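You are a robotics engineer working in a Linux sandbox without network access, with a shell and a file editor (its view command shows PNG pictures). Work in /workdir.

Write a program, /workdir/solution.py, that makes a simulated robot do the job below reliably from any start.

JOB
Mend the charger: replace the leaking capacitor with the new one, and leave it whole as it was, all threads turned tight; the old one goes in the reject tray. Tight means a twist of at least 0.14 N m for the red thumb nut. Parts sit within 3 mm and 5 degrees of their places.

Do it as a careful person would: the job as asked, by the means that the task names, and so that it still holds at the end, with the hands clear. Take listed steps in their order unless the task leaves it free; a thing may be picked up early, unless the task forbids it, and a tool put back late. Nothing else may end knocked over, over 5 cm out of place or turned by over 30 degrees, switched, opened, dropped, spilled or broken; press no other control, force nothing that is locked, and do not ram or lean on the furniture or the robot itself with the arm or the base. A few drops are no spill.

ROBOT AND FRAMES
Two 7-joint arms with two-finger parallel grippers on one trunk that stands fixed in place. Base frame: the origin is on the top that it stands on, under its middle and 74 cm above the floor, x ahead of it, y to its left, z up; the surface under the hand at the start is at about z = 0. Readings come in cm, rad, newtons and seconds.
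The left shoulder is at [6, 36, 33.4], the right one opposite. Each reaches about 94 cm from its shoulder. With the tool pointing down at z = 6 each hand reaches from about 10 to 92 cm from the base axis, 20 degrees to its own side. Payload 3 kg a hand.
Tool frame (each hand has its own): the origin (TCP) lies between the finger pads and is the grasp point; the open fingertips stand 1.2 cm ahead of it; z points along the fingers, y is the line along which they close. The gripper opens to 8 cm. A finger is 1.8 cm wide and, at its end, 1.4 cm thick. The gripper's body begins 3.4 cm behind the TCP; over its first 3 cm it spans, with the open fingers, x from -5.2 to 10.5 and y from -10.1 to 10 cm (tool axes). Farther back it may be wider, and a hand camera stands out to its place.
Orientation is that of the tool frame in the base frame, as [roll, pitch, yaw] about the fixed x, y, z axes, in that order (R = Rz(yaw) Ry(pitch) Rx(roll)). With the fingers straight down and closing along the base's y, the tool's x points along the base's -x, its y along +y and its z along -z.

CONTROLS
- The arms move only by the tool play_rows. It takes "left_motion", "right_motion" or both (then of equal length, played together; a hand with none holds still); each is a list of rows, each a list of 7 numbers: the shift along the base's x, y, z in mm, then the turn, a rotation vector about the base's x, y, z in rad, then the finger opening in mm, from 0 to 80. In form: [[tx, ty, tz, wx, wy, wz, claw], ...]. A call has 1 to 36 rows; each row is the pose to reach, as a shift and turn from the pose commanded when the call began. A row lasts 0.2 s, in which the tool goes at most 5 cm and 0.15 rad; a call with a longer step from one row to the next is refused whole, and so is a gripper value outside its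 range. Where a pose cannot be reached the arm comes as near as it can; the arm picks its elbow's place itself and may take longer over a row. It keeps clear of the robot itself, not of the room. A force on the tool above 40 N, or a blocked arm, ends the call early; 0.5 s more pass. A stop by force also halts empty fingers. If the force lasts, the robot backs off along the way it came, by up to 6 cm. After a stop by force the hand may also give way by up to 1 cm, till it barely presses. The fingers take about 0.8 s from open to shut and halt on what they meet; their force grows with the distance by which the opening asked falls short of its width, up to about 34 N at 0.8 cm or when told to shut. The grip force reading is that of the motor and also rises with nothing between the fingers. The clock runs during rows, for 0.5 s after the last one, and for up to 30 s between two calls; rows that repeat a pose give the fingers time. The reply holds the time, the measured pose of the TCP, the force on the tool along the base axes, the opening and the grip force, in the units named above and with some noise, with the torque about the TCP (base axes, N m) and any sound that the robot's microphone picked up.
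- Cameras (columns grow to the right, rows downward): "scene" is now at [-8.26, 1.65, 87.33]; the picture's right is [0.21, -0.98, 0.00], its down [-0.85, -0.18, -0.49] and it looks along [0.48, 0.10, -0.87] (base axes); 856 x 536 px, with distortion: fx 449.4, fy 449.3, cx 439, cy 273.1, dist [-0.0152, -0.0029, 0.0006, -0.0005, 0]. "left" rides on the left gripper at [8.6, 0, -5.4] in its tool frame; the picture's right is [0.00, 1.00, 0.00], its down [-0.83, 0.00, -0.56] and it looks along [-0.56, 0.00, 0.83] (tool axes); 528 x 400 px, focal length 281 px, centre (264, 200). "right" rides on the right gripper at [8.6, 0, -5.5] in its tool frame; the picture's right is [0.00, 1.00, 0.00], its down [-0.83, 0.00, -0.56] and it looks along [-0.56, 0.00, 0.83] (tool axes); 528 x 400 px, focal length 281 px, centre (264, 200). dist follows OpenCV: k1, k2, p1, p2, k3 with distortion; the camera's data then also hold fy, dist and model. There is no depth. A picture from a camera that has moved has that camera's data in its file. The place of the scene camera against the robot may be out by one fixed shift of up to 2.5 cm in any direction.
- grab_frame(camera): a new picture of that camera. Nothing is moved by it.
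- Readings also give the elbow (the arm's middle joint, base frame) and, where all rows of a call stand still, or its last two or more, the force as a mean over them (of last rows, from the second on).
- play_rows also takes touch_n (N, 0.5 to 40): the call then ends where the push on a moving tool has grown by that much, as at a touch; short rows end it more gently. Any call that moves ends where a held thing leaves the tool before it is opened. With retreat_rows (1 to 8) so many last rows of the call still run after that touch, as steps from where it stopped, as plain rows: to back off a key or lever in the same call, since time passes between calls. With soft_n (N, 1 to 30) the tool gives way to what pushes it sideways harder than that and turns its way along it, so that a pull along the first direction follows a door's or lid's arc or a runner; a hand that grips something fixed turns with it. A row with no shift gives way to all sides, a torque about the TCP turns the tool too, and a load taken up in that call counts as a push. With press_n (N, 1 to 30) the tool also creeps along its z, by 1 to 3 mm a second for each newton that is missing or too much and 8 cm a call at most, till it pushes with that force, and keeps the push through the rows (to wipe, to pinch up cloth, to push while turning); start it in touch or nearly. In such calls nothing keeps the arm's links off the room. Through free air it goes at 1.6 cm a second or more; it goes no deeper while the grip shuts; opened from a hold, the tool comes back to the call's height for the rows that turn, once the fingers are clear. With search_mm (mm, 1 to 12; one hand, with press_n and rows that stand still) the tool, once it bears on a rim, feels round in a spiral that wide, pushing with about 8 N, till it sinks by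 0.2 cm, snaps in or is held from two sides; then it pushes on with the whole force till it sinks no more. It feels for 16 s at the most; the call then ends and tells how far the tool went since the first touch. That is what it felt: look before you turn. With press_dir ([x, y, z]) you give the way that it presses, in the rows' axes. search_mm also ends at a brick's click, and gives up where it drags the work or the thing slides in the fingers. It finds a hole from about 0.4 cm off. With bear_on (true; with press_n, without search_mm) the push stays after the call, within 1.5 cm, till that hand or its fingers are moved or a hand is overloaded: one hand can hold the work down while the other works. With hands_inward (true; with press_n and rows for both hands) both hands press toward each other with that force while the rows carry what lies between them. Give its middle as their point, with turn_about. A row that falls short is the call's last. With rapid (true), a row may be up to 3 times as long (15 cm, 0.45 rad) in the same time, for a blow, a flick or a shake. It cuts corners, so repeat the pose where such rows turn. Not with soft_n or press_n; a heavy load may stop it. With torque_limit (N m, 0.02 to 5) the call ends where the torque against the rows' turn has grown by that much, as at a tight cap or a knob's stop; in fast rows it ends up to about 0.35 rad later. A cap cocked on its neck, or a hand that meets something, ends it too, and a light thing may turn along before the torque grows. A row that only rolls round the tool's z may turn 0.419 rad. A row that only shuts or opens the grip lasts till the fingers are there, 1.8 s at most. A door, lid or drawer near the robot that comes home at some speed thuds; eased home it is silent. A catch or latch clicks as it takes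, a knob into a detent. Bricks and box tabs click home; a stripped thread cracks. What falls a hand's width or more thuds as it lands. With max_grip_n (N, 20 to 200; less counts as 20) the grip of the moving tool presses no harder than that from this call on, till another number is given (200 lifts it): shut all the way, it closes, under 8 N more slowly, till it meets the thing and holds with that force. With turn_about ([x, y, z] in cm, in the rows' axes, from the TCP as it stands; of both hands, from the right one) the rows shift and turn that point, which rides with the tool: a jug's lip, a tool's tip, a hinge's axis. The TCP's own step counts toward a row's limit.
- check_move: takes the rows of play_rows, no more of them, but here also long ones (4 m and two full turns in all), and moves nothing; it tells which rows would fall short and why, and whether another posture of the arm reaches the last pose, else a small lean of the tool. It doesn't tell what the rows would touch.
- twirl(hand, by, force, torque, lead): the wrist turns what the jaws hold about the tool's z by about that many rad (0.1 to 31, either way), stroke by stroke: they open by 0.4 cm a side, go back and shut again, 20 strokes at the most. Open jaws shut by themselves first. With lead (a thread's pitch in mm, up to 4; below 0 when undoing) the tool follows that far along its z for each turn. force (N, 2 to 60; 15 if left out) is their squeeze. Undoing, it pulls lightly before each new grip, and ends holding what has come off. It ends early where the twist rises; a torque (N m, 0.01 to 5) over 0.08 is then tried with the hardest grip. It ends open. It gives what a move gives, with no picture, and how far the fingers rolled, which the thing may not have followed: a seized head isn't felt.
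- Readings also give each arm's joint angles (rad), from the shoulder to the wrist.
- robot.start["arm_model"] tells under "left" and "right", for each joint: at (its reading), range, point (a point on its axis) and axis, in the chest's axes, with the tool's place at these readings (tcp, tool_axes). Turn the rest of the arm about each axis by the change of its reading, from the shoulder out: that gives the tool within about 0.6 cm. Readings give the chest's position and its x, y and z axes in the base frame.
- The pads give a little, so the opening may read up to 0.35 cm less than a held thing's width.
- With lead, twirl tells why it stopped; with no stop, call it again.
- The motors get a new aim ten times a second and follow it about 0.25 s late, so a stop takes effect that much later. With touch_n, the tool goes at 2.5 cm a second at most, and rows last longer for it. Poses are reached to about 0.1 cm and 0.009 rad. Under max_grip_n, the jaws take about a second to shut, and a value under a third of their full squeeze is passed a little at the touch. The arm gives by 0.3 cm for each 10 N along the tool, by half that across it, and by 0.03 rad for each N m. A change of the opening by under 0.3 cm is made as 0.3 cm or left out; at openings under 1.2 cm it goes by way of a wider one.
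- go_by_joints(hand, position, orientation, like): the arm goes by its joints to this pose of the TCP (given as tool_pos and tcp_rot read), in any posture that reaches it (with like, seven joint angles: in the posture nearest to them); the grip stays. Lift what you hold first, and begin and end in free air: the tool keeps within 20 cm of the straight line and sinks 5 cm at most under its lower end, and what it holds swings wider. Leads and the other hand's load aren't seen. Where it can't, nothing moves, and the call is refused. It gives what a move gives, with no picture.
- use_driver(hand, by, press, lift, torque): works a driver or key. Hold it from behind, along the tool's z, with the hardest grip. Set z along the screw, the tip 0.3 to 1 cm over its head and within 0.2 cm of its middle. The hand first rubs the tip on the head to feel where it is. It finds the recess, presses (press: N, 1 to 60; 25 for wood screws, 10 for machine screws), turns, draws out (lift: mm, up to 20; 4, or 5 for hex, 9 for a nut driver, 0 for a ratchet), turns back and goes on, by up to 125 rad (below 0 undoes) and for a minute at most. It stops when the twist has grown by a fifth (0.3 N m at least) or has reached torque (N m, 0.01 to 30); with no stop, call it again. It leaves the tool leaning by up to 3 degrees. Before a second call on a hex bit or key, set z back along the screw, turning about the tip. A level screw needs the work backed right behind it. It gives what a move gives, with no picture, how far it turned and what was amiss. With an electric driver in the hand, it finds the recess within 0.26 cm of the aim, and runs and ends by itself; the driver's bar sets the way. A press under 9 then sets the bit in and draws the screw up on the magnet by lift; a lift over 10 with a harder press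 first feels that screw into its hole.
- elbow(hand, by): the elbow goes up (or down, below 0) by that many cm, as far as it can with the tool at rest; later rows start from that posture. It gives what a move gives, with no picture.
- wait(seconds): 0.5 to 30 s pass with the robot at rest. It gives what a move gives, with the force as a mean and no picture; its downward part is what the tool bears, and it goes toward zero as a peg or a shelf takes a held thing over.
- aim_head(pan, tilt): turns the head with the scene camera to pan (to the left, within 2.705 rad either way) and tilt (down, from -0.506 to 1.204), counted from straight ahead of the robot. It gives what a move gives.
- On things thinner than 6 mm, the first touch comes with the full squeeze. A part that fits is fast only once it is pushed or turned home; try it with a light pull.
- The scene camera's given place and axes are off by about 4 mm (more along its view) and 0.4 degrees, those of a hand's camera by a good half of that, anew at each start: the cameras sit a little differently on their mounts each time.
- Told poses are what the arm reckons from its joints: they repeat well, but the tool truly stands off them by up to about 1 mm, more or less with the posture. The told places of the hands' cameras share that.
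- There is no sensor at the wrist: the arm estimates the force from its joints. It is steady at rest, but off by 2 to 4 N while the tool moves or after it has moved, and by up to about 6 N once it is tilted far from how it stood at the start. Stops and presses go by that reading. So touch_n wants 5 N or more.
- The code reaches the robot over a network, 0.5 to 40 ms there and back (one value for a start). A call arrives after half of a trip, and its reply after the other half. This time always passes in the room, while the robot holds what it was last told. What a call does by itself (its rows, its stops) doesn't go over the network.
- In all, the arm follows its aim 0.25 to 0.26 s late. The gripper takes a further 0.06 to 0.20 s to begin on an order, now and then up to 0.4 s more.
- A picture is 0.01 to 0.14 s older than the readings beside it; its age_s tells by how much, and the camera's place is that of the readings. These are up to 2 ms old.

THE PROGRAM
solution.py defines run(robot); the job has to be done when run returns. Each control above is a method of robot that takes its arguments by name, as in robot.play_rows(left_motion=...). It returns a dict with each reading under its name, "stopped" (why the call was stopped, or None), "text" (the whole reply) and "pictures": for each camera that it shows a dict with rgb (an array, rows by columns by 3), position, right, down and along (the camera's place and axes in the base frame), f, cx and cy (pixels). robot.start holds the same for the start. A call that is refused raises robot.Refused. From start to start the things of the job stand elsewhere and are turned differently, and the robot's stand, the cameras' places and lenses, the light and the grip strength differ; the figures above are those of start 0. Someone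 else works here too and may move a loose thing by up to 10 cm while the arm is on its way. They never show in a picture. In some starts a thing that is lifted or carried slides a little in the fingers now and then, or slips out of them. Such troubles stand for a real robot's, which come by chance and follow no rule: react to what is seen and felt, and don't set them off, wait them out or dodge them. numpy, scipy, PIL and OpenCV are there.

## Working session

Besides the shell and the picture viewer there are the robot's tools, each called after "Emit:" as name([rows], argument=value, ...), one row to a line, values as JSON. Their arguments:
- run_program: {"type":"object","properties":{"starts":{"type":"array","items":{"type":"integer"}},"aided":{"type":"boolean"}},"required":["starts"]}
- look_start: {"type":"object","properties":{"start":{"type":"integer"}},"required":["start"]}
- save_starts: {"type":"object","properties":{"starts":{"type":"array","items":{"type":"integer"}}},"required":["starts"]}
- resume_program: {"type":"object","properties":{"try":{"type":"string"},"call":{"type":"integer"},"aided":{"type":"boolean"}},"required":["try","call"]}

Start 0 reads:
t: 0.0
left_tool_pos: [49.31, 36.89, 38.65]
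left_tcp_rot: [-3.141, 0.0, -3.141]
left_contact_force: [0.0, 0.0, 0.0]
left_torque: [0.0, 0.0, 0.0]
left_finger_gap: 8.0
left_finger_force: 0.1
left_joint angles: [-0.005, -0.386, -0.014, 2.334, -0.005, 1.194, -0.014]
left_elbow: [1.8, 36.1, 65.82]
right_tool_pos: [47.97, -7.19, 37.16]
right_tcp_rot: [3.142, 0.002, -3.14]
right_contact_force: [0.0, 0.0, 0.0]
right_torque: [0.0, 0.0, 0.0]
right_finger_gap: 8.0
right_finger_force: 0.0
right_joint angles: [0.518, -0.145, 0.08, 2.133, 0.012, 1.154, 0.592]
right_elbow: [8.81, -33.68, 65.91]
chest position: [0.01, -0.01, 33.39]
chest axes: [[1.0, 0.0, 0.0], [0.0, 1.0, 0.0], [0.0, 0.0, 1.0]]
head pan, tilt: [0.209, 1.054]
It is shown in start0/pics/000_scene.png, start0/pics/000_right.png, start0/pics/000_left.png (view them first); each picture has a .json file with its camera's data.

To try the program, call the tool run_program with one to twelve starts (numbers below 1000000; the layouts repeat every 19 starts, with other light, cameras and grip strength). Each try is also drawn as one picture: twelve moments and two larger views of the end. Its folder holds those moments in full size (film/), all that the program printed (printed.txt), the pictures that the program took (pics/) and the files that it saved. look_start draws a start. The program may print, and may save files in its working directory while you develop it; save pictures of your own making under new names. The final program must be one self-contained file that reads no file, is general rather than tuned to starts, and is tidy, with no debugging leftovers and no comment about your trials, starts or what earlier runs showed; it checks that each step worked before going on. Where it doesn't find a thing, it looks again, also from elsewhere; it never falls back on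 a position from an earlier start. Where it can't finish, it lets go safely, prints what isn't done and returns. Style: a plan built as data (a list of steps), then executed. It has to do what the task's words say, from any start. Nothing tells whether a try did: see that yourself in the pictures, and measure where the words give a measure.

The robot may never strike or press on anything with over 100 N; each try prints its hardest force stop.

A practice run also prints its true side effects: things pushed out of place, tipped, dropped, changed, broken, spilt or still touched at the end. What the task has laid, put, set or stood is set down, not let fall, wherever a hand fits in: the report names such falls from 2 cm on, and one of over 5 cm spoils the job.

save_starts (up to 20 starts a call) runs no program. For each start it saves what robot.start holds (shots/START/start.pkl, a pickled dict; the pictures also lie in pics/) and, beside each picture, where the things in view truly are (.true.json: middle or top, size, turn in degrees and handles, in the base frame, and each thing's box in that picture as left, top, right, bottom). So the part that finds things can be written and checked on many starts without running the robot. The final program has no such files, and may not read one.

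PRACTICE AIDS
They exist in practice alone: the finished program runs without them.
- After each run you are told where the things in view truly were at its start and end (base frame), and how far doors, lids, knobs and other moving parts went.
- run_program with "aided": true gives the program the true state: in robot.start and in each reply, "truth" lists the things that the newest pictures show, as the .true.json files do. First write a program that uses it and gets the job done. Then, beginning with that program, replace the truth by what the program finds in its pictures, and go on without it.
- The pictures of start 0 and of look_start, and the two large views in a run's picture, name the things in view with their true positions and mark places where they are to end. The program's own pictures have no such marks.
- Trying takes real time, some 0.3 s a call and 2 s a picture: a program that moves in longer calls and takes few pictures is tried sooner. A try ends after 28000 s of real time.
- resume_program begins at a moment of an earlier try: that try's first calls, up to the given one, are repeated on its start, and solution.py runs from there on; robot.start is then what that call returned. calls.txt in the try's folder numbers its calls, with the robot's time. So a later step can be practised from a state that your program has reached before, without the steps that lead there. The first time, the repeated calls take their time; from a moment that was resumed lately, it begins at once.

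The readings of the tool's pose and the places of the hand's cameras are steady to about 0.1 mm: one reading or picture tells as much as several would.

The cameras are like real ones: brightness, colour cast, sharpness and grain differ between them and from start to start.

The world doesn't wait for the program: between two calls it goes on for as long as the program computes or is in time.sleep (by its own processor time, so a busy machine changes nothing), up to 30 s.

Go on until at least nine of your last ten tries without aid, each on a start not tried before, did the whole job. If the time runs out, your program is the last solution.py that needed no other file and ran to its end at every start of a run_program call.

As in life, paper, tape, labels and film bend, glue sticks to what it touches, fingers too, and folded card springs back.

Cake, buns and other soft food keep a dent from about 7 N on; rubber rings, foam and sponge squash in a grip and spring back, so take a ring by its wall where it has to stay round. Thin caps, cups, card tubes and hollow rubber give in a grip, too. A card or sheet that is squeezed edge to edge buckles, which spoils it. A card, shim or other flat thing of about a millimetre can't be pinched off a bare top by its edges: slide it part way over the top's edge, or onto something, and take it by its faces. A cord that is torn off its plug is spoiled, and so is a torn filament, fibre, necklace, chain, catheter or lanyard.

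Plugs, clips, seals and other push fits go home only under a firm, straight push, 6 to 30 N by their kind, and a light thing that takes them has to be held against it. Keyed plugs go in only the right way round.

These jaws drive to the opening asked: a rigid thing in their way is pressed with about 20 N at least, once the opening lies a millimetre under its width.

```bash
cd /workdir; ls -laR . | head -50; cat start0/pics/*.json
```

```text
.:
total 16
drwxr-xr-x  4 agent agent 4096 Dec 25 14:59 .
drwxr-xr-x 22 root  root  4096 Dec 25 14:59 ..
drwxr-xr-x  2 agent agent 4096 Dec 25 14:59 pics
drwxr-xr-x  3 agent agent 4096 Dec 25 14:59 start0

./pics:
total 8
drwxr-xr-x 2 agent agent 4096 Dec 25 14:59 .
drwxr-xr-x 4 agent agent 4096 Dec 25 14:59 ..

./start0:
total 12
drwxr-xr-x 3 agent agent 4096 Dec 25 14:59 .
drwxr-xr-x 4 agent agent 4096 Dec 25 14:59 ..
drwxr-xr-x 2 agent agent 4096 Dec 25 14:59 pics

./start0/pics:
total 1192
drwxr-xr-x 2 agent agent   4096 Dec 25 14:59 .
drwxr-xr-x 3 agent agent   4096 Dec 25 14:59 ..
-rw-r--r-- 1 agent agent    193 Jan  1  1970 000_left.json
-rw-r--r-- 1 agent agent 309776 Jan  1  1970 000_left.png
-rw-r--r-- 1 agent agent    190 Jan  1  1970 000_right.json
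-rw-r--r-- 1 agent agent 288242 Jan  1  1970 000_right.png
-rw-r--r-- 1 agent agent    272 Jan  1  1970 000_scene.json
-rw-r--r-- 1 agent agent 597165 Jan  1  1970 000_scene.png
{"position": [40.78, 36.84, 44.07], "right": [-0.0003, 1.0, 0.0009], "down": [0.8275, -0.0003, 0.5615], "along": [0.5615, 0.0009, -0.8275], "f": 281.2, "cx": 264.0, "cy": 200.0, "age_s": 0.046}{"position": [39.39, -7.3, 42.56], "right": [-0.0003, 1.0, 0.0009], "down": [0.8272, -0.0002, 0.562], "along": [0.562, 0.0009, -0.8271], "f": 281.2, "cx": 264.0, "cy": 200.0, "age_s": 0.028}{"position": [-8.26, 1.65, 87.33], "right": [0.2082, -0.9781, 0.0], "down": [-0.8505, -0.181, -0.4938], "along": [0.483, 0.1028, -0.8696], "f": 449.4, "cx": 439.0, "cy": 273.1, "fy": 449.3, "dist": [-0.0152, -0.0029, 0.0006, -0.0005, 0], "model": "radial", "age_s": 0.042}
```

View /workdir/start0/pics/000_scene.png

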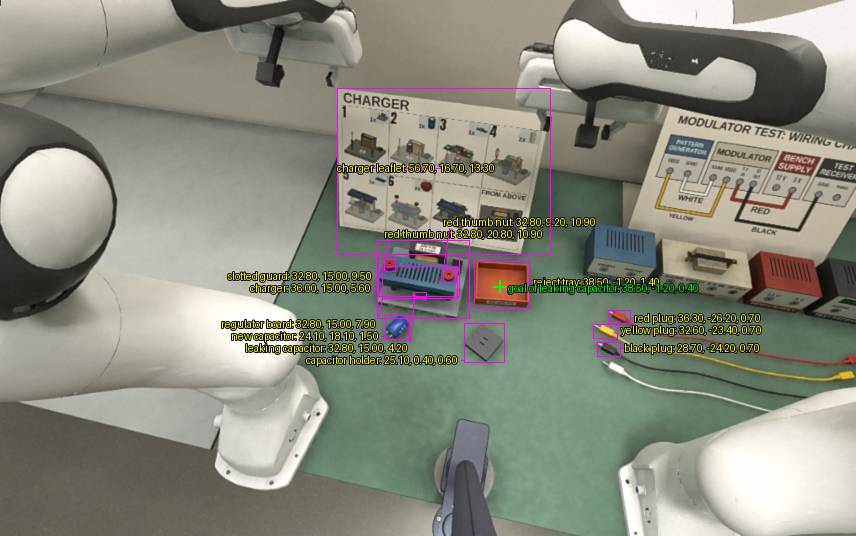

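View /workdir/start0/pics/000_right.png

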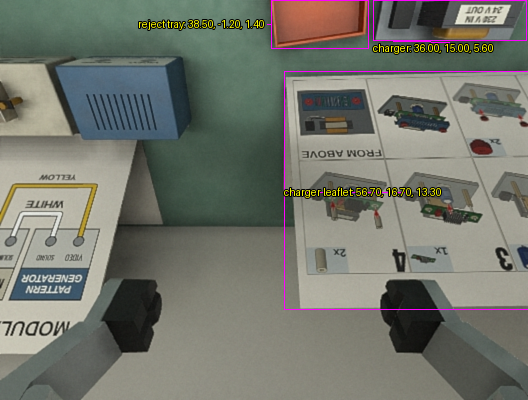

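View /workdir/start0/pics/000_left.png

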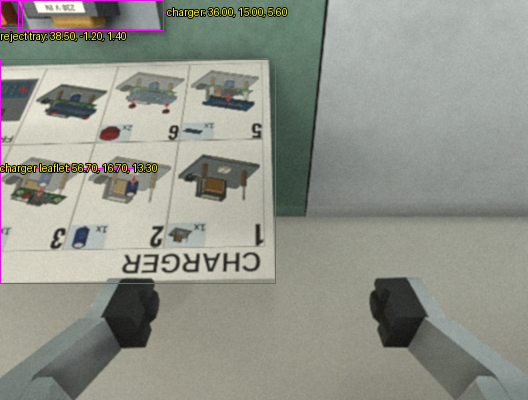

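Emit:
save_starts(starts=[0,1,2,3,4,5,6,7,8,9,10,11,12,13,14,15,16,17,18])

```text
shots/0: start.pkl, pics/000_scene.true.json, pics/000_right.true.json, pics/000_left.true.json
shots/1: start.pkl, pics/000_scene.true.json, pics/000_right.true.json, pics/000_left.true.json
shots/2: start.pkl, pics/000_scene.true.json, pics/000_right.true.json, pics/000_left.true.json
shots/3: start.pkl, pics/000_scene.true.json, pics/000_right.true.json, pics/000_left.true.json
shots/4: start.pkl, pics/000_scene.true.json, pics/000_right.true.json, pics/000_left.true.json
shots/5: start.pkl, pics/000_scene.true.json, pics/000_right.true.json, pics/000_left.true.json
shots/6: start.pkl, pics/000_scene.true.json, pics/000_right.true.json, pics/000_left.true.json
shots/7: start.pkl, pics/000_scene.true.json, pics/000_right.true.json, pics/000_left.true.json
shots/8: start.pkl, pics/000_scene.true.json, pics/000_right.true.json, pics/000_left.true.json
shots/9: start.pkl, pics/000_scene.true.json, pics/000_right.true.json, pics/000_left.true.json
shots/10: start.pkl, pics/000_scene.true.json, pics/000_right.true.json, pics/000_left.true.json
shots/11: start.pkl, pics/000_scene.true.json, pics/000_right.true.json, pics/000_left.true.json
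shots/12: start.pkl, pics/000_scene.true.json, pics/000_right.true.json, pics/000_left.true.json
shots/13: start.pkl, pics/000_scene.true.json, pics/000_right.true.json, pics/000_left.true.json
shots/14: start.pkl, pics/000_scene.true.json, pics/000_right.true.json, pics/000_left.true.json
shots/15: start.pkl, pics/000_scene.true.json, pics/000_right.true.json, pics/000_left.true.json
shots/16: start.pkl, pics/000_scene.true.json, pics/000_right.true.json, pics/000_left.true.json
shots/17: start.pkl, pics/000_scene.true.json, pics/000_right.true.json, pics/000_left.true.json
shots/18: start.pkl, pics/000_scene.true.json, pics/000_right.true.json, pics/000_left.true.json
```

```bash
cd /workdir; ls shots shots/0 shots/0/pics; cat shots/0/pics/*scene*.true.json; nproc; free -g; python3 -c "import cv2, scipy, numpy; print(cv2.__version__, scipy.__version__, numpy.__version__)"; pip list 2>/dev/null | head -50
```

```text
shots:
0
1
10
11
12
13
14
15
16
17
18
2
3
4
5
6
7
8
9

shots/0:
pics
start.pkl

shots/0/pics:
000_left.json
000_left.png
000_left.true.json
000_right.json
000_right.png
000_right.true.json
000_scene.json
000_scene.png
000_scene.true.json
{"time_s": 0.0, "things": [{"name": "regulator board", "centre": [32.8, 15.0, 7.9], "size": [14.4, 4.8, 2.5], "yaw": -90.0, "tilt": 0, "foot_top_z": [6.7, 9.2], "box": [382, 266, 457, 298]}, {"name": "slotted guard", "centre": [32.8, 15.0, 9.5], "size": [14.8, 5.5, 1.6], "yaw": -90.0, "tilt": 0, "foot_top_z": [8.7, 10.3], "box": [378, 254, 459, 296]}, {"name": "new capacitor", "centre": [24.1, 18.1, 1.5], "size": [3.0, 3.0, 4.7], "yaw": 151.0, "tilt": 90, "foot_top_z": [0.0, 3.0], "box": [385, 315, 409, 339]}, {"name": "red thumb nut", "centre": [32.8, 20.8, 10.9], "size": [2.2, 2.2, 1.4], "yaw": -90.0, "tilt": 0, "foot_top_z":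 [10.2, 11.6], "box": [384, 259, 395, 271]}, {"name": "red thumb nut", "centre": [32.8, 9.2, 10.9], "size": [2.2, 2.2, 1.4], "yaw": -90.0, "tilt": 0, "foot_top_z": [10.2, 11.6], "box": [443, 269, 455, 282]}, {"name": "leaking capacitor", "centre": [32.8, 15.0, 4.2], "size": [3.0, 3.0, 4.7], "yaw": -90.0, "tilt": 0, "foot_top_z": [1.8, 6.5], "box": [414, 292, 426, 297]}, {"name": "reject tray", "top": [38.5, -1.2, 0.4], "size": [10.0, 8.0], "yaw": 97.0}, {"name": "charger leaflet", "centre": [56.7, 16.7, 13.3], "size": [42.0, 19.3, 26.5], "yaw": -89.0, "tilt": 0, "foot_top_z": [0.0, 26.5], "box": [337, 88, 550, 254]}, {"name": "reject tray", "centre": [38.5, -1.2, 1.4], "size": [11.0, 9.0, 2.8], "yaw": -83.0, "tilt": 0, "foot_top_z": [0.0, 2.8], "box": [474, 261, 529, 308]}, {"name": "charger", "centre": [36.0, 15.0, 5.6], "size": [17.0, 14.0, 11.3], "yaw": -90.0, "tilt": 0, "foot_top_z": [0.0, 11.3], "box": [377, 240, 469, 318]}, {"name": "red plug", "centre": [36.3, -26.2, 0.7], "size": [1.4, 1.4, 4.6], "yaw": -20.0, "tilt": 90, "foot_top_z": [0.0, 1.4], "box": [608, 310, 630, 323]}, {"name": "yellow plug", "centre": [32.6, -23.4, 0.7], "size": [1.4, 1.4, 5.1], "yaw": -20.0, "tilt": 90, "foot_top_z": [0.0, 1.4], "box": [593, 324, 617, 338]}, {"name": "capacitor holder", "centre": [25.1, 0.4, 0.6], "size": [5.6, 5.6, 1.2], "yaw": -119.0, "tilt": 0, "foot_top_z": [0.0, 1.2], "box": [464, 323, 504, 362]}, {"name": "black plug", "centre": [28.7, -24.2, 0.7], "size": [1.4, 1.4, 4.6], "yaw": -20.0, "tilt": 90, "foot_top_z": [0.0, 1.4], "box": [597, 342, 620, 356]}]}2
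               total        used        free      shared  buff/cache   available
Mem:               3           0           3           0           0           3
Swap:              0           0           0
4.12.0 1.16.1 2.3.5
```

```bash
cd /workdir; cat > /tmp/a.py <<'E'
import json,pickle
for s in range(19):
    d=json.load(open(f'shots/{s}/pics/000_scene.true.json'))
    print('---',s)
    for t in d['things']:
        if 'centre' in t and any(k in t['name'] for k in ['capac','charger','nut','tray']): 
            if t['name']=='leaking capacitor': continue
            print('  ',t['name'],t['centre'],t['yaw'],t.get('tilt'), end=';')
    print()
    print('     others', [t['name'] for t in d['things'] if not any(k in t['name'] for k in ['capac','charger','nut','tray','guard','regul'])])
d=pickle.load(open('shots/0/start.pkl','rb'))
for k,v in d.items():
    if k!='pictures': print(k, str(v)[:2500])
E
python3 /tmp/a.py
```

```text
--- 0
   new capacitor [24.1, 18.1, 1.5] 151.0 90;   red thumb nut [32.8, 20.8, 10.9] -90.0 0;   red thumb nut [32.8, 9.2, 10.9] -90.0 0;   charger leaflet [56.7, 16.7, 13.3] -89.0 0;   reject tray [38.5, -1.2, 1.4] -83.0 0;   charger [36.0, 15.0, 5.6] -90.0 0;   capacitor holder [25.1, 0.4, 0.6] -119.0 0;
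     others ['red plug', 'yellow plug', 'black plug']
--- 1
   new capacitor [12.3, 9.3, 1.5] 173.0 90;   red thumb nut [22.8, 20.8, 10.9] -90.0 0;   red thumb nut [22.8, 9.2, 10.9] -90.0 0;   charger leaflet [51.0, 14.0, 13.3] -89.0 0;   reject tray [34.2, -1.0, 1.4] -91.0 0;   charger [26.0, 15.0, 5.6] -90.0 0;   capacitor holder [17.8, -5.0, 0.6] -72.0 0;
     others []
--- 2
   new capacitor [25.0, -8.4, 1.5] 135.0 90;   red thumb nut [32.8, 20.8, 10.9] -90.0 0;   red thumb nut [32.8, 9.2, 10.9] -90.0 0;   charger [36.0, 15.0, 5.6] -90.0 0;   charger leaflet [59.4, 10.4, 13.3] -90.0 0;   reject tray [41.8, -3.3, 1.4] -83.0 0;
     others ['wiring chart', 'red plug']
--- 3
   new capacitor [12.1, 14.3, 1.5] -30.0 90;   red thumb nut [22.8, 20.8, 10.9] -90.0 0;   red thumb nut [22.8, 9.2, 10.9] -90.0 0;   charger leaflet [52.4, 20.7, 13.3] -88.0 0;   reject tray [32.5, -3.2, 1.4] -87.0 0;   charger [26.0, 15.0, 5.6] -90.0 0;
     others []
--- 4
   new capacitor [15.2, -2.1, 1.5] 16.0 90;   red thumb nut [22.8, 25.8, 10.9] -90.0 0;   red thumb nut [22.8, 14.2, 10.9] -90.0 0;   charger leaflet [49.5, 22.4, 13.3] -80.0 0;   reject tray [29.2, -1.9, 1.4] -106.0 0;
     others []
--- 5
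   new capacitor [12.5, -9.7, 1.5] 101.0 90;   red thumb nut [22.8, 20.8, 10.9] -90.0 0;   red thumb nut [22.8, 9.2, 10.9] -90.0 0;   charger leaflet [49.1, 6.4, 13.3] -81.0 0;   reject tray [29.3, -5.5, 1.4] -96.0 0;   charger [26.0, 15.0, 5.6] -90.0 0;
     others ['wiring chart', 'red plug']
--- 6
   new capacitor [26.6, 30.3, 1.5] 42.0 90;   red thumb nut [27.8, 20.8, 10.9] -90.0 0;   red thumb nut [27.8, 9.2, 10.9] -90.0 0;   charger leaflet [51.6, 6.3, 13.3] -90.0 0;   reject tray [33.1, -2.4, 1.4] -103.0 0;   charger [31.0, 15.0, 5.6] -90.0 0;   capacitor holder [15.5, 2.7, 0.6] -126.0 0;
     others ['red plug', 'yellow plug']
--- 7
   new capacitor [18.4, 9.8, 1.5] 77.0 90;   red thumb nut [32.8, 20.8, 10.9] -90.0 0;   red thumb nut [32.8, 9.2, 10.9] -90.0 0;   charger leaflet [59.1, 11.2, 13.3] -85.0 0;   reject tray [40.2, -3.4, 1.4] -91.0 0;   capacitor holder [30.5, 0.4, 0.6] -102.0 0;   charger [36.0, 15.0, 5.6] -90.0 0;
     others ['spacer sleeve', 'red plug', 'yellow plug', 'black plug']
--- 8
   new capacitor [11.7, 13.9, 1.5] -145.0 90;   red thumb nut [27.8, 25.8, 10.9] -90.0 0;   red thumb nut [27.8, 14.2, 10.9] -90.0 0;   charger leaflet [53.2, 13.8, 13.3] -98.0 0;   reject tray [32.8, 2.9, 1.4] -85.0 0;   charger [31.0, 20.0, 5.6] -90.0 0;
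     others []
--- 9
   new capacitor [20.3, 21.4, 1.5] 86.0 90;   red thumb nut [32.8, 30.8, 10.9] -90.0 0;   red thumb nut [32.8, 19.2, 10.9] -90.0 0;   reject tray [39.5, 6.7, 1.4] -108.0 0;   charger leaflet [61.2, 26.4, 13.3] -93.0 0;   capacitor holder [28.5, 4.9, 0.6] -78.0 0;   charger [36.0, 25.0, 5.6] -90.0 0;
     others ['red plug', 'yellow plug', 'black plug']
--- 10
   new capacitor [17.9, 13.3, 1.5] 37.0 90;   red thumb nut [27.8, 20.8, 10.9] -90.0 0;   red thumb nut [27.8, 9.2, 10.9] -90.0 0;   charger leaflet [54.3, 11.9, 13.3] -95.0 0;   reject tray [34.0, -5.5, 1.4] -94.0 0;   charger [31.0, 15.0, 5.6] -90.0 0;
     others []
--- 11
   new capacitor [11.5, 0.7, 1.5] 174.0 90;   red thumb nut [32.8, 20.8, 10.9] -90.0 0;   red thumb nut [32.8, 9.2, 10.9] -90.0 0;   charger leaflet [58.7, 7.9, 13.3] -91.0 0;   charger [36.0, 15.0, 5.6] -90.0 0;   reject tray [38.2, -5.0, 1.4] -94.0 0;
     others []
--- 12
   new capacitor [23.8, 24.5, 1.5] -41.0 90;   red thumb nut [32.8, 25.8, 10.9] -90.0 0;   red thumb nut [32.8, 14.2, 10.9] -90.0 0;   charger leaflet [61.9, 18.5, 13.3] -86.0 0;   reject tray [43.1, -0.6, 1.4] -85.0 0;   charger [36.0, 20.0, 5.6] -90.0 0;
     others []
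--- 13
   new capacitor [36.6, 43.4, 1.5] -31.0 90;   red thumb nut [27.8, 30.8, 10.9] -90.0 0;   red thumb nut [27.8, 19.2, 10.9] -90.0 0;   charger leaflet [54.2, 20.5, 13.3] -100.0 0;   charger [31.0, 25.0, 5.6] -90.0 0;   reject tray [32.1, 5.7, 1.4] -93.0 0;
     others []
--- 14
   new capacitor [17.6, -0.6, 1.5] 77.0 90;   red thumb nut [32.8, 20.8, 10.9] -90.0 0;   red thumb nut [32.8, 9.2, 10.9] -90.0 0;   charger leaflet [57.8, 15.7, 13.3] -89.0 0;   charger [36.0, 15.0, 5.6] -90.0 0;   reject tray [39.7, -8.2, 1.4] -68.0 0;   capacitor holder [28.4, 0.1, 0.6] -88.0 0;
     others []
--- 15
   new capacitor [22.9, 23.0, 1.5] 166.0 90;   red thumb nut [32.8, 20.8, 10.9] -90.0 0;   red thumb nut [32.8, 9.2, 10.9] -90.0 0;   charger leaflet [59.5, 20.5, 13.3] -83.0 0;   reject tray [39.6, -2.8, 1.4] -90.0 0;   charger [36.0, 15.0, 5.6] -90.0 0;
     others []
--- 16
   new capacitor [11.3, 17.3, 1.5] -106.0 90;   red thumb nut [22.8, 25.8, 10.9] -90.0 0;   red thumb nut [22.8, 14.2, 10.9] -90.0 0;   charger leaflet [46.4, 26.0, 13.3] -87.0 0;   charger [26.0, 20.0, 5.6] -90.0 0;   reject tray [27.9, -0.5, 1.4] -94.0 0;
     others []
--- 17
   new capacitor [24.1, -9.1, 1.5] 48.0 90;   red thumb nut [32.8, 20.8, 10.9] -90.0 0;   red thumb nut [32.8, 9.2, 10.9] -90.0 0;   charger leaflet [60.6, 20.9, 13.3] -97.0 0;   reject tray [39.2, -6.0, 1.4] -79.0 0;   charger [36.0, 15.0, 5.6] -90.0 0;
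     others ['red plug', 'yellow plug', 'wiring chart', 'black plug']
--- 18
   new capacitor [28.3, -4.9, 1.5] 101.0 90;   red thumb nut [32.8, 25.8, 10.9] -90.0 0;   red thumb nut [32.8, 14.2, 10.9] -90.0 0;   charger [36.0, 20.0, 5.6] -90.0 0;   charger leaflet [58.0, 10.7, 13.3] -82.0 0;   reject tray [38.5, 1.6, 1.4] -85.0 0;
     others ['red plug', 'yellow plug']
stopped None
text t: 0.0
left_tool_pos: [49.31, 36.89, 38.65]
left_tcp_rot: [-3.141, 0.0, -3.141]
left_contact_force: [0.0, 0.0, 0.0]
left_torque: [0.0, 0.0, 0.0]
left_finger_gap: 8.0
left_finger_force: 0.1
left_joint angles: [-0.005, -0.386, -0.014, 2.334, -0.005, 1.194, -0.014]
left_elbow: [1.8, 36.1, 65.82]
right_tool_pos: [47.97, -7.19, 37.16]
right_tcp_rot: [3.142, 0.002, -3.14]
right_contact_force: [0.0, 0.0, 0.0]
right_torque: [0.0, 0.0, 0.0]
right_finger_gap: 8.0
right_finger_force: 0.0
right_joint angles: [0.518, -0.145, 0.08, 2.133, 0.012, 1.154, 0.592]
right_elbow: [8.81, -33.68, 65.91]
chest position: [0.01, -0.01, 33.39]
chest axes: [[1.0, 0.0, 0.0], [0.0, 1.0, 0.0], [0.0, 0.0, 1.0]]
head pan, tilt: [0.209, 1.054]
t 0.0
left_tool_pos [49.31, 36.89, 38.65]
left_tcp_rot [-3.141, 0.0, -3.141]
left_contact_force [0.0, 0.0, 0.0]
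left_torque [0.0, 0.0, 0.0]
left_finger_gap 8.0
left_finger_force 0.1
left_joint angles [-0.005, -0.386, -0.014, 2.334, -0.005, 1.194, -0.014]
left_elbow [1.8, 36.1, 65.82]
right_tool_pos [47.97, -7.19, 37.16]
right_tcp_rot [3.142, 0.002, -3.14]
right_contact_force [0.0, 0.0, 0.0]
right_torque [0.0, 0.0, 0.0]
right_finger_gap 8.0
right_finger_force 0.0
right_joint angles [0.518, -0.145, 0.08, 2.133, 0.012, 1.154, 0.592]
right_elbow [8.81, -33.68, 65.91]
chest position [0.01, -0.01, 33.39]
chest axes [[1.0, 0.0, 0.0], [0.0, 1.0, 0.0], [0.0, 0.0, 1.0]]
head pan, tilt [0.209, 1.054]
arm_model {'left': {'at': [-0.00506, -0.38537, -0.01379, 2.33281, -0.00611, 1.19363, -0.01484], 'range': [[-2.86234, 2.86234], [-1.72788, 1.72788], [-2.86234, 2.86234], [0.10472, 3.03687], [-2.86234, 2.86234], [-0.57596, 3.12414], [-3.64774, 2.07694]], 'point': [[6.0, 36.0, 0.0], [6.0, 36.0, 0.0], [-5.88, 35.94, 29.29], [1.76, 36.09, 32.39], [40.5, 36.75, 25.93], [40.5, 36.75, 25.93], [49.31, 36.89, 15.24]], 'axis': [[0.0, 0.0, -1.0], [-0.005, 1.0, 0.0], [0.3759, 0.0019, -0.9267], [-0.0178, 0.9998, -0.0052], [-0.9298, -0.0146, 0.3678], [-0.0155, 0.9999, 0.0005], [-0.0005, -0.0005, 1.0]], 'slides': [False, False, False, False, False, False, False], 'tcp': [49.31, 36.89, 5.24], 'tool_axes': [[-1.0, -0.0007, -0.0005], [-0.0007, 1.0, 0.0005], [0.0005, 0.0005, -1.0]]}, 'right': {'at': [0.51749, -0.14486, 0.08029, 2.13192, 0.01239, 1.15296, 0.59097], 'range': [[-2.86234, 2.86234], [-1.72788, 1.72788], [-2.86234, 2.86234], [0.10472, 3.03687], [-2.86234, 2.86234], [-0.57596, 3.12414], [-3.64774, 2.07694]], 'point': [[6.0, -36.0, 0.0], [6.0, -36.0, 0.0], [2.04, -38.26, 31.27], [8.78, -33.66, 32.46], [40.63, -12.11, 24.46], [40.63, -12.11, 24.46], [47.95, -7.2, 13.77]], 'axis': [[0.0, 0.0, 1.0], [-0.4947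, 0.869, 0.0], [-0.1255, -0.0714, 0.9895], [-0.5622, 0.8269, -0.0116], [0.7588, 0.5102, -0.4048], [-0.558, 0.8298, -0.0002], [0.0011, 0.0005, -1.0]], 'slides': [False, False, False, False, False, False, False], 'tcp': [47.96, -7.19, 3.77], 'tool_axes': [[-1.0, -0.001, -0.0011], [-0.001, 1.0, 0.0005], [0.0011, 0.0005, -1.0]]}}
```

```bash
cd /workdir; cat > /tmp/a.py <<'E'
import pickle, cv2, numpy as np
ims=[]
for s in [0,1,4,7,9,13]:
    d=pickle.load(open(f'shots/{s}/start.pkl','rb'))
    im=d['pictures']['scene']['rgb'][...,::-1]
    ims.append(im[150:480,230:660])
    if s==0: print({k:(v if k!='rgb' else v.shape) for k,v in d['pictures']['scene'].items()})
M=np.vstack([np.hstack(ims[:3]),np.hstack(ims[3:])])
cv2.imwrite('/tmp/m.png',cv2.resize(M,None,fx=1.3,fy=1.3,interpolation=cv2.INTER_CUBIC))
E
python3 /tmp/a.py
```

```text
{'position': array([-8.26,  1.65, 87.33]), 'right': array([ 0.2082, -0.9781,  0.    ]), 'down': array([-0.8505, -0.181 , -0.4938]), 'along': array([ 0.483 ,  0.1028, -0.8696]), 'f': 449.4, 'cx': 439.0, 'cy': 273.1, 'fy': 449.3, 'dist': array([-0.0152, -0.0029,  0.0006, -0.0005,  0.    ]), 'model': 'radial', 'age_s': 0.042, 'rgb': (536, 856, 3)}
```

View /tmp/m.png

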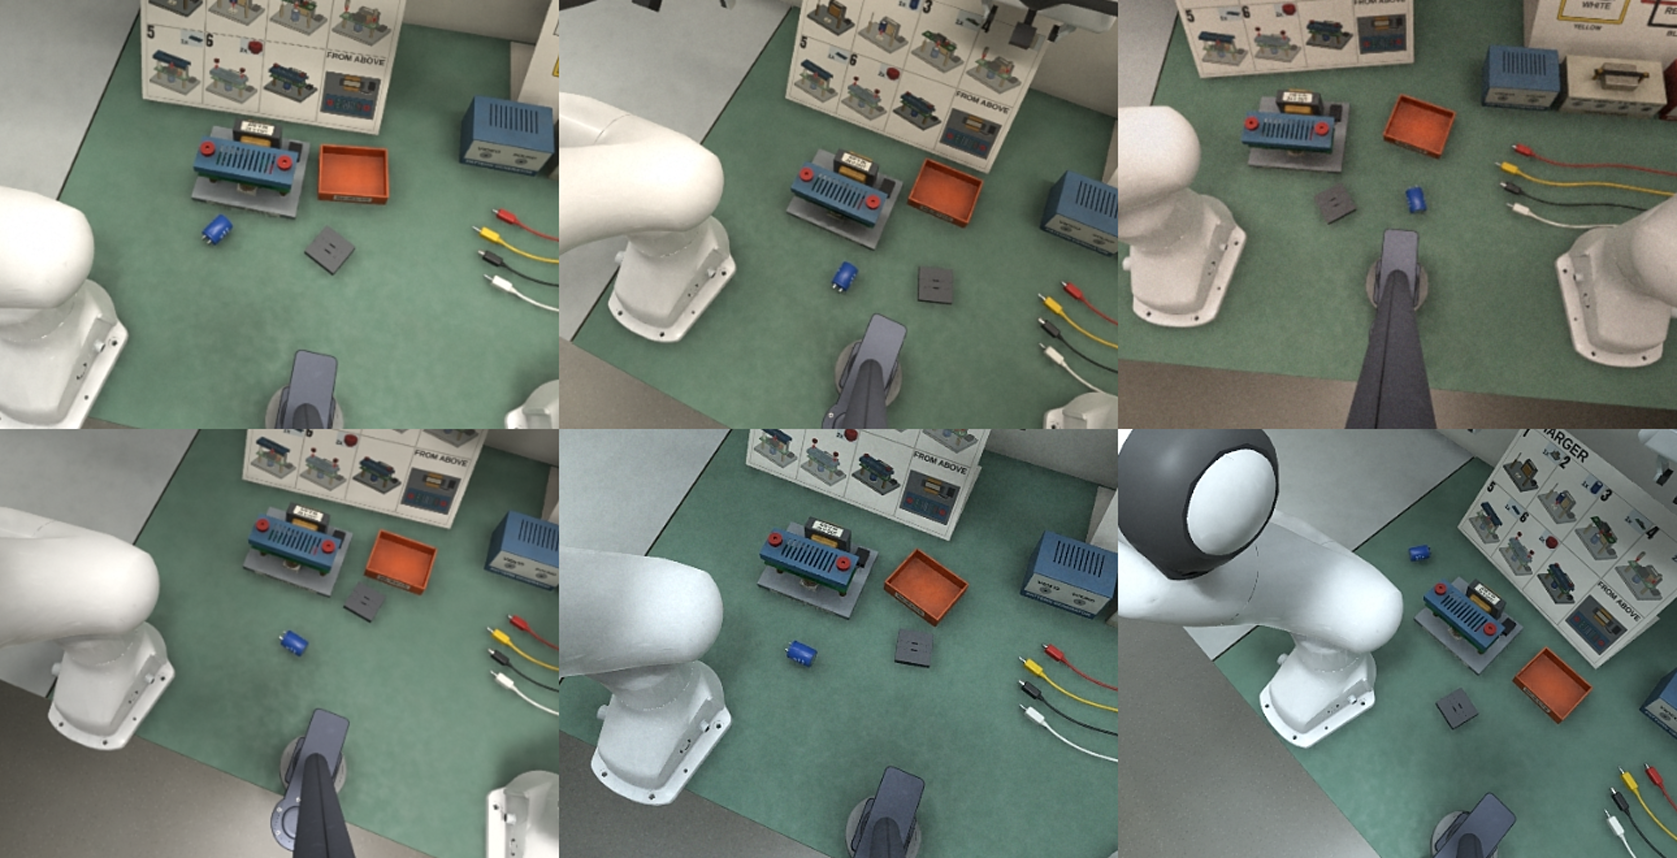

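```bash
mkdir -p /workdir/dev; cd /workdir; cat > dev/lib0.py <<'E'
import math, time
import numpy as np, cv2
from scipy.spatial.transform import Rotation as Rot

DOWN = np.array([[-1.,0,0],[0,1,0],[0,0,-1]])
def Rz(a): return Rot.from_euler('z',a).as_matrix()
def Ry(a): return Rot.from_euler('y',a).as_matrix()
def Rx(a): return Rot.from_euler('x',a).as_matrix()
def unit(v): v=np.asarray(v,float); return v/np.linalg.norm(v)
D=math.radians
np.set_printoptions(precision=3,suppress=True,linewidth=160)

class Bot:
    def __init__(s, robot):
        s.r=robot; s.last=robot.start; s.gap={h:robot.start[h+'_finger_gap']*10 for h in('left','right')}
        s.cmd={h:s.pose(h) for h in('left','right')}
    def pose(s,h):
        return np.array(s.last[h+'_tool_pos'],float), Rot.from_euler('xyz',s.last[h+'_tcp_rot']).as_matrix()
    def call(s,name,**k):
        r=getattr(s.r,name)(**k)
        if 'left_tool_pos' in r: s.last=r
        return r
    def rep(s,h,tag=''):
        l=s.last
        print(tag,'t',l['t'],'pos',l[h+'_tool_pos'],'rot',l[h+'_tcp_rot'],'F',l[h+'_contact_force'],'T',l[h+'_torque'],'gap',l[h+'_finger_gap'],l[h+'_finger_force'],'stop',l['stopped'])
    def sync(s,h): s.cmd[h]=s.pose(h)
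    def move(s,h,p=None,R=None,gap=None,step=3.0,rstep=0.12,hold=0,**k):
        p0,R0=s.cmd[h]
        p=p0 if p is None else np.array(p,float); R=R0 if R is None else R
        if gap is not None: s.gap[h]=gap
        w=Rot.from_matrix(R@R0.T).as_rotvec(); d=p-p0
        n=max(1,int(math.ceil(max(np.linalg.norm(d)/step,np.linalg.norm(w)/rstep))))
        fr=[(i+1)/n for i in range(n)]+[1.0]*hold
        f0=0
        while fr:
            ch,fr=fr[:36],fr[36:]
            rows=[[*(d*(f-f0)*10),*(w*(f-f0)),s.gap[h]] for f in ch]
            rows=[[float(x) for x in r] for r in rows]
            r=s.call('play_rows',**{h+'_motion':rows},**k)
            f0=ch[-1]
            if r['stopped']:
                s.sync(h); print('STOP',r['stopped']); return r
        s.cmd[h]=(p,R)
        if any(x in k for x in('press_n','soft_n')): s.sync(h)
        return r
    def joints(s,h,p,R,**k):
        r=s.call('go_by_joints',hand=h,position=[float(x) for x in p],orientation=[float(x) for x in Rot.from_matrix(R).as_euler('xyz')],**k)
        s.sync(h); return r
    def grab(s,cam):
        r=s.r.grab_frame(camera=cam)
        return r['pictures'][cam]
CAM_P=np.array([8.6,0,-5.45]); 
CAM_R=np.array([[0,1,0],[-.8274,0,-.5617],[-.5617,0,.8274]]).T
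def tool_for_cam(cp,target,down_hint):
    a=unit(np.array(target,float)-cp); d=np.array(down_hint,float); d=unit(d-a*(a@d)); r=np.cross(d,a)
    R=np.stack([r,d,a],1)@CAM_R.T
    return np.array(cp)-R@CAM_P,R
E
cat > dev/e1.py <<'E'
def run(robot):
    b=Bot(robot)
    print(robot.start.keys())
    h='left'
    for y in (28,16.7,5):
        for z,x in ((36,42),(29,37)):
            p,R=tool_for_cam(np.array([x,y,z]),[x+14,y,z-13],[1,0,1])
            print(p,R[:,2])
            r=b.move(h,p,R); b.rep(h)
            if y==28 and z==36: print(r['text'], r.keys(), r['pictures'].keys())
            b.grab(h)
        if y==16.7: b.move('right',[35,-30,37])
    b.move(h,[36,15,28],DOWN); b.grab(h); b.rep(h)
    b.move(h,[26,15,22],DOWN); b.grab(h); b.rep(h)
    b.move(h,[24,15,14],Ry(D(-20))@DOWN); b.grab(h); b.rep(h)
    b.move(h,[26,15,22],DOWN)
    b.move(h,[33,15,22],Rz(D(-90))@DOWN); b.grab(h); b.rep(h)
    b.move(h,[33,27,16]); b.grab(h); b.rep(h)
    b.move(h,[33,15,22]);
    b.move(h,[33,15,22],DOWN);
    b.move(h,[33,15,22],Rz(D(90))@DOWN); b.grab(h); b.rep(h)
    b.move(h,[33,3,16]); b.grab(h); b.rep(h)
E
cat > mk.sh <<'E'
#!/bin/bash
cat dev/lib0.py dev/$1 > solution.py
E
chmod +x mk.sh; sed -i 's/^    h=.left.$/    h="left"; b.move("right",[35,-30,37])/' dev/e1.py; ./mk.sh e1.py
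```

```text
(no output)
```

Emit:
run_program(starts=[0])

```text
start 0: the program ran to its end; ended at 32 s after 31 calls; force stops 0; side effects: none; picture: runs/002_start0/film.png
truly, at the start (base frame, cm): regulator board middle [32.8, 15.0, 7.9], turned -90.0 degrees; slotted guard middle [32.8, 15.0, 9.5], turned -90.0 degrees; new capacitor middle [24.1, 18.1, 1.5], turned 151.0 degrees; red thumb nut middle [32.8, 20.8, 10.9], turned -90.0 degrees; red thumb nut middle [32.8, 9.2, 10.9], turned -90.0 degrees; leaking capacitor middle [32.8, 15.0, 4.2], turned -90.0 degrees; reject tray top [38.5, -1.2, 0.4], turned 97.0 degrees; charger leaflet middle [56.7, 16.7, 13.3], turned -89.0 degrees; reject tray middle [38.5, -1.2, 1.4], turned -83.0 degrees; charger middle [36.0, 15.0, 5.6], turned -90.0 degrees; red plug middle [36.3, -26.2, 0.7], turned -20.0 degrees; yellow plug middle [32.6, -23.4, 0.7], turned -20.0 degrees; capacitor holder middle [25.1, 0.4, 0.6], turned -119.0 degrees; black plug middle [28.7, -24.2, 0.7], turned -20.0 degrees
truly, at the end (base frame, cm): regulator board middle [32.8, 15.0, 7.9], turned -90.0 degrees; spacer sleeve middle [32.8, 20.8, 8.5], turned -90.0 degrees; spacer sleeve middle [32.8, 9.2, 8.5], turned -90.0 degrees; slotted guard middle [32.8, 15.0, 9.5], turned -90.0 degrees; new capacitor middle [24.1, 18.1, 1.5], turned 151.0 degrees; red thumb nut middle [32.8, 20.8, 10.9], turned -90.0 degrees; red thumb nut middle [32.8, 9.2, 10.9], turned -90.0 degrees; reject tray top [38.5, -1.2, 0.4], turned 97.0 degrees; reject tray middle [38.5, -1.2, 1.4], turned -83.0 degrees; capacitor holder middle [25.1, 0.4, 0.6], turned -119.0 degrees; charger middle [36.0, 15.0, 5.6], turned -90.0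 degrees; charger leaflet middle [56.7, 16.7, 13.3], turned -89.0 degrees; yellow plug middle [32.6, -23.4, 0.7], turned -20.0 degrees; black plug middle [28.7, -24.2, 0.7], turned -20.0 degrees; red plug middle [36.3, -26.2, 0.7], turned -20.0 degrees; white plug middle [25.0, -25.4, 0.7], turned -20.0 degrees
0.08]
right_finger_gap: 8.0
right_finger_force: 0.1
right_joint angles: [0.367, -0.862, -0.133, 2.704, -0.105, 1.295, 0.307]
right_elbow: [-11.0, -43.68, 60.21]
left joints allow a turn about the tool's z of: [4.538, -2.618]
chest position: [0.01, -0.01, 33.39]
chest axes: [[1.0, 0.0, 0.0], [0.0, 1.0, 0.0], [0.0, 0.0, 1.0]]
head pan, tilt: [0.209, 1.054] dict_keys(['stopped', 'text', 't', 'left_tool_pos', 'left_tcp_rot', 'left_contact_force', 'left_torque', 'left_finger_gap', 'left_finger_force', 'left_joint angles', 'left_elbow', 'right_tool_pos', 'right_tcp_rot', 'right_contact_force', 'right_torque', 'right_finger_gap', 'right_finger_force', 'right_joint angles', 'right_elbow', "left joints allow a turn about the tool's z of", 'chest position', 'chest axes', 'head pan, tilt', 'pictures']) dict_keys([])
[46.603 28.    25.616] [ 0.224  0.    -0.975]
 t 4.9 pos [46.62, 28.03, 25.63] rot [-3.14, 0.229, 3.14] F [1.5, 1.4, 1.7] T [0.01, 0.07, -0.02] gap 8.0 0.2 stop None
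[51.603 16.7   32.616] [ 0.224  0.    -0.975]
 t 6.5 pos [51.61, 16.69, 32.58] rot [3.14, 0.225, 3.14] F [0.0, 0.6, -0.8] T [-0.23, 0.1, 0.01] gap 8.0 0.0 stop None
[46.603 16.7   25.616] [ 0.224  0.    -0.975]
 t 7.6 pos [46.64, 16.74, 25.61] rot [-3.14, 0.229, 3.14] F [1.2, 1.6, 0.3] T [-0.19, 0.03, 0.05] gap 8.0 0.0 stop None
[51.603  5.    32.616] [ 0.224  0.    -0.975]
 t 9.9 pos [51.59, 5.01, 32.63] rot [3.14, 0.225, 3.14] F [0.3, 1.9, -2.2] T [-0.29, 0.0, -0.14] gap 8.0 0.0 stop None
[46.603  5.    25.616] [ 0.224  0.    -0.975]
 t 11.1 pos [46.56, 5.05, 25.6] rot [-3.14, 0.228, 3.14] F [2.9, 0.5, -1.7] T [0.0, 0.09, 0.02] gap 8.0 0.1 stop None
 t 12.7 pos [36.0, 14.91, 28.01] rot [-3.135, 0.002, 3.14] F [2.4, 1.0, -1.0] T [-0.04, 0.12, -0.12] gap 8.0 0.1 stop None
 t 14.1 pos [26.03, 15.06, 21.93] rot [3.141, 0.005, 3.14] F [2.6, 0.9, 0.2] T [-0.02, 0.26, -0.05] gap 8.0 0.1 stop None
 t 16.1 pos [24.9, 14.94, 17.21] rot [3.136, 0.208, -3.14] F [1.8, 0.8, -0.7] T [-0.03, 0.07, -0.02] gap 8.0 0.1 stop None
 t 20.6 pos [33.86, 14.88, 25.24] rot [3.14, -0.143, 1.569] F [0.8, 1.4, -0.4] T [-0.36, 0.06, 0.0] gap 8.0 0.1 stop None
 t 22.2 pos [33.8, 27.0, 19.21] rot [3.14, -0.141, 1.571] F [0.7, 2.8, 0.2] T [-0.25, 0.05, 0.09] gap 8.0 0.0 stop None
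 t 30.5 pos [33.81, 14.93, 25.25] rot [3.135, -0.138, -1.569] F [2.5, 1.8, -0.6] T [-0.15, 0.1, 0.01] gap 8.0 0.0 stop None
 t 32.0 pos [33.83, 2.93, 19.24] rot [3.138, -0.14, -1.571] F [0.4, 0.6, -1.0] T [-0.15, 0.02, 0.01] gap 8.0 0.0 stop None
```

```bash
cd /workdir; ls runs/002_start0 runs/002_start0/pics; cat runs/002_start0/calls.txt | head -8; cat > dev/mont.py <<'E'
import sys,cv2,numpy as np
# mont.py out cols scale rot files...
out,cols,sc,rot=sys.argv[1],int(sys.argv[2]),float(sys.argv[3]),int(sys.argv[4])
ims=[]
for f in sys.argv[5:]:
    crop=None
    if ':' in f: f,c=f.split(':'); crop=[int(x) for x in c.split(',')]
    im=cv2.imread(f)
    if crop: im=im[crop[1]:crop[3],crop[0]:crop[2]]
    if rot: im=im[::-1,::-1].copy()
    im=cv2.resize(im,None,fx=sc,fy=sc,interpolation=cv2.INTER_CUBIC if sc>1 else cv2.INTER_AREA)
    cv2.putText(im,f.split('/')[-1][:-4],(4,14),0,0.5,(0,255,255),1); ims.append(im)
H=max(i.shape[0] for i in ims);W=max(i.shape[1] for i in ims)
ims=[cv2.copyMakeBorder(i,0,H-i.shape[0],0,W-i.shape[1],0) for i in ims]
while len(ims)%cols: ims.append(np.zeros_like(ims[0]))
cv2.imwrite(out,np.vstack([np.hstack(ims[i:i+cols]) for i in range(0,len(ims),cols)]))
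E
f=(runs/002_start0/pics/*left.png); echo ${f[@]}; python3 dev/mont.py /tmp/m.png 2 1.7 1 ${f[@]:1:4}
```

```text
runs/002_start0:
calls.txt
film
film.png
pics
printed.txt
solution.py

runs/002_start0/pics:
000_left.json
000_left.png
000_right.json
000_right.png
000_scene.json
000_scene.png
003_left.json
003_left.png
005_left.json
005_left.png
008_left.json
008_left.png
010_left.json
010_left.png
013_left.json
013_left.png
015_left.json
015_left.png
018_left.json
018_left.png
020_left.json
020_left.png
022_left.json
022_left.png
026_left.json
026_left.png
028_left.json
028_left.png
033_left.json
033_left.png
035_left.json
035_left.png
1 2.4 s play_rows
2 3.7 s play_rows
3 3.7 s grab_frame
4 4.9 s play_rows
5 4.9 s grab_frame
6 6.5 s play_rows
7 6.5 s grab_frame
8 7.6 s play_rows
runs/002_start0/pics/000_left.png runs/002_start0/pics/003_left.png runs/002_start0/pics/005_left.png runs/002_start0/pics/008_left.png runs/002_start0/pics/010_left.png runs/002_start0/pics/013_left.png runs/002_start0/pics/015_left.png runs/002_start0/pics/018_left.png runs/002_start0/pics/020_left.png runs/002_start0/pics/022_left.png runs/002_start0/pics/026_left.png runs/002_start0/pics/028_left.png runs/002_start0/pics/033_left.png runs/002_start0/pics/035_left.png
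```

View /tmp/m.png

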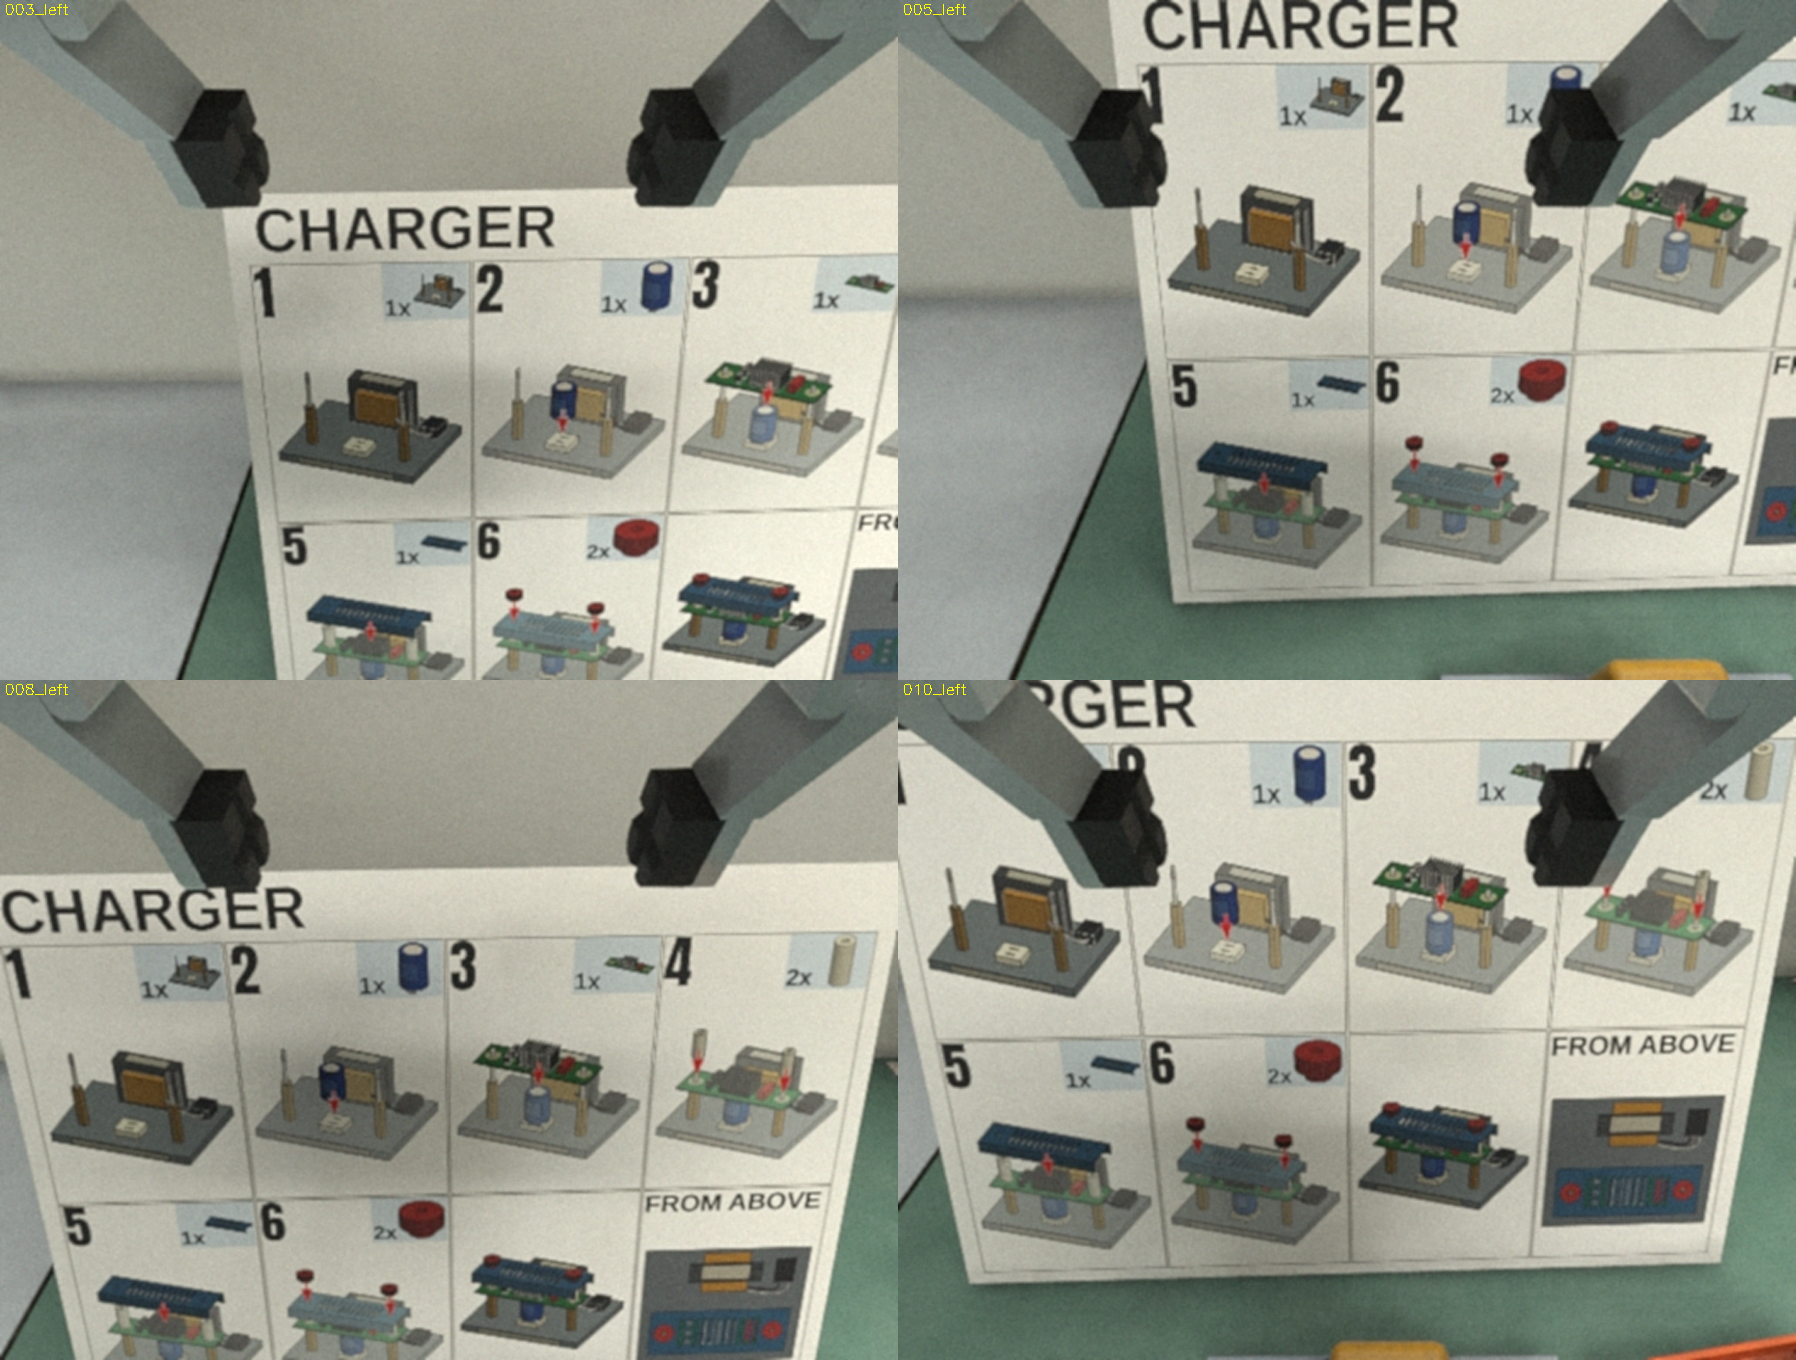

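```bash
cd /workdir; P=runs/002_start0/pics; python3 dev/mont.py /tmp/m.png 3 1.2 1 $P/018_left.png $P/020_left.png $P/022_left.png $P/026_left.png $P/028_left.png $P/035_left.png
```

```text
(no output)
```

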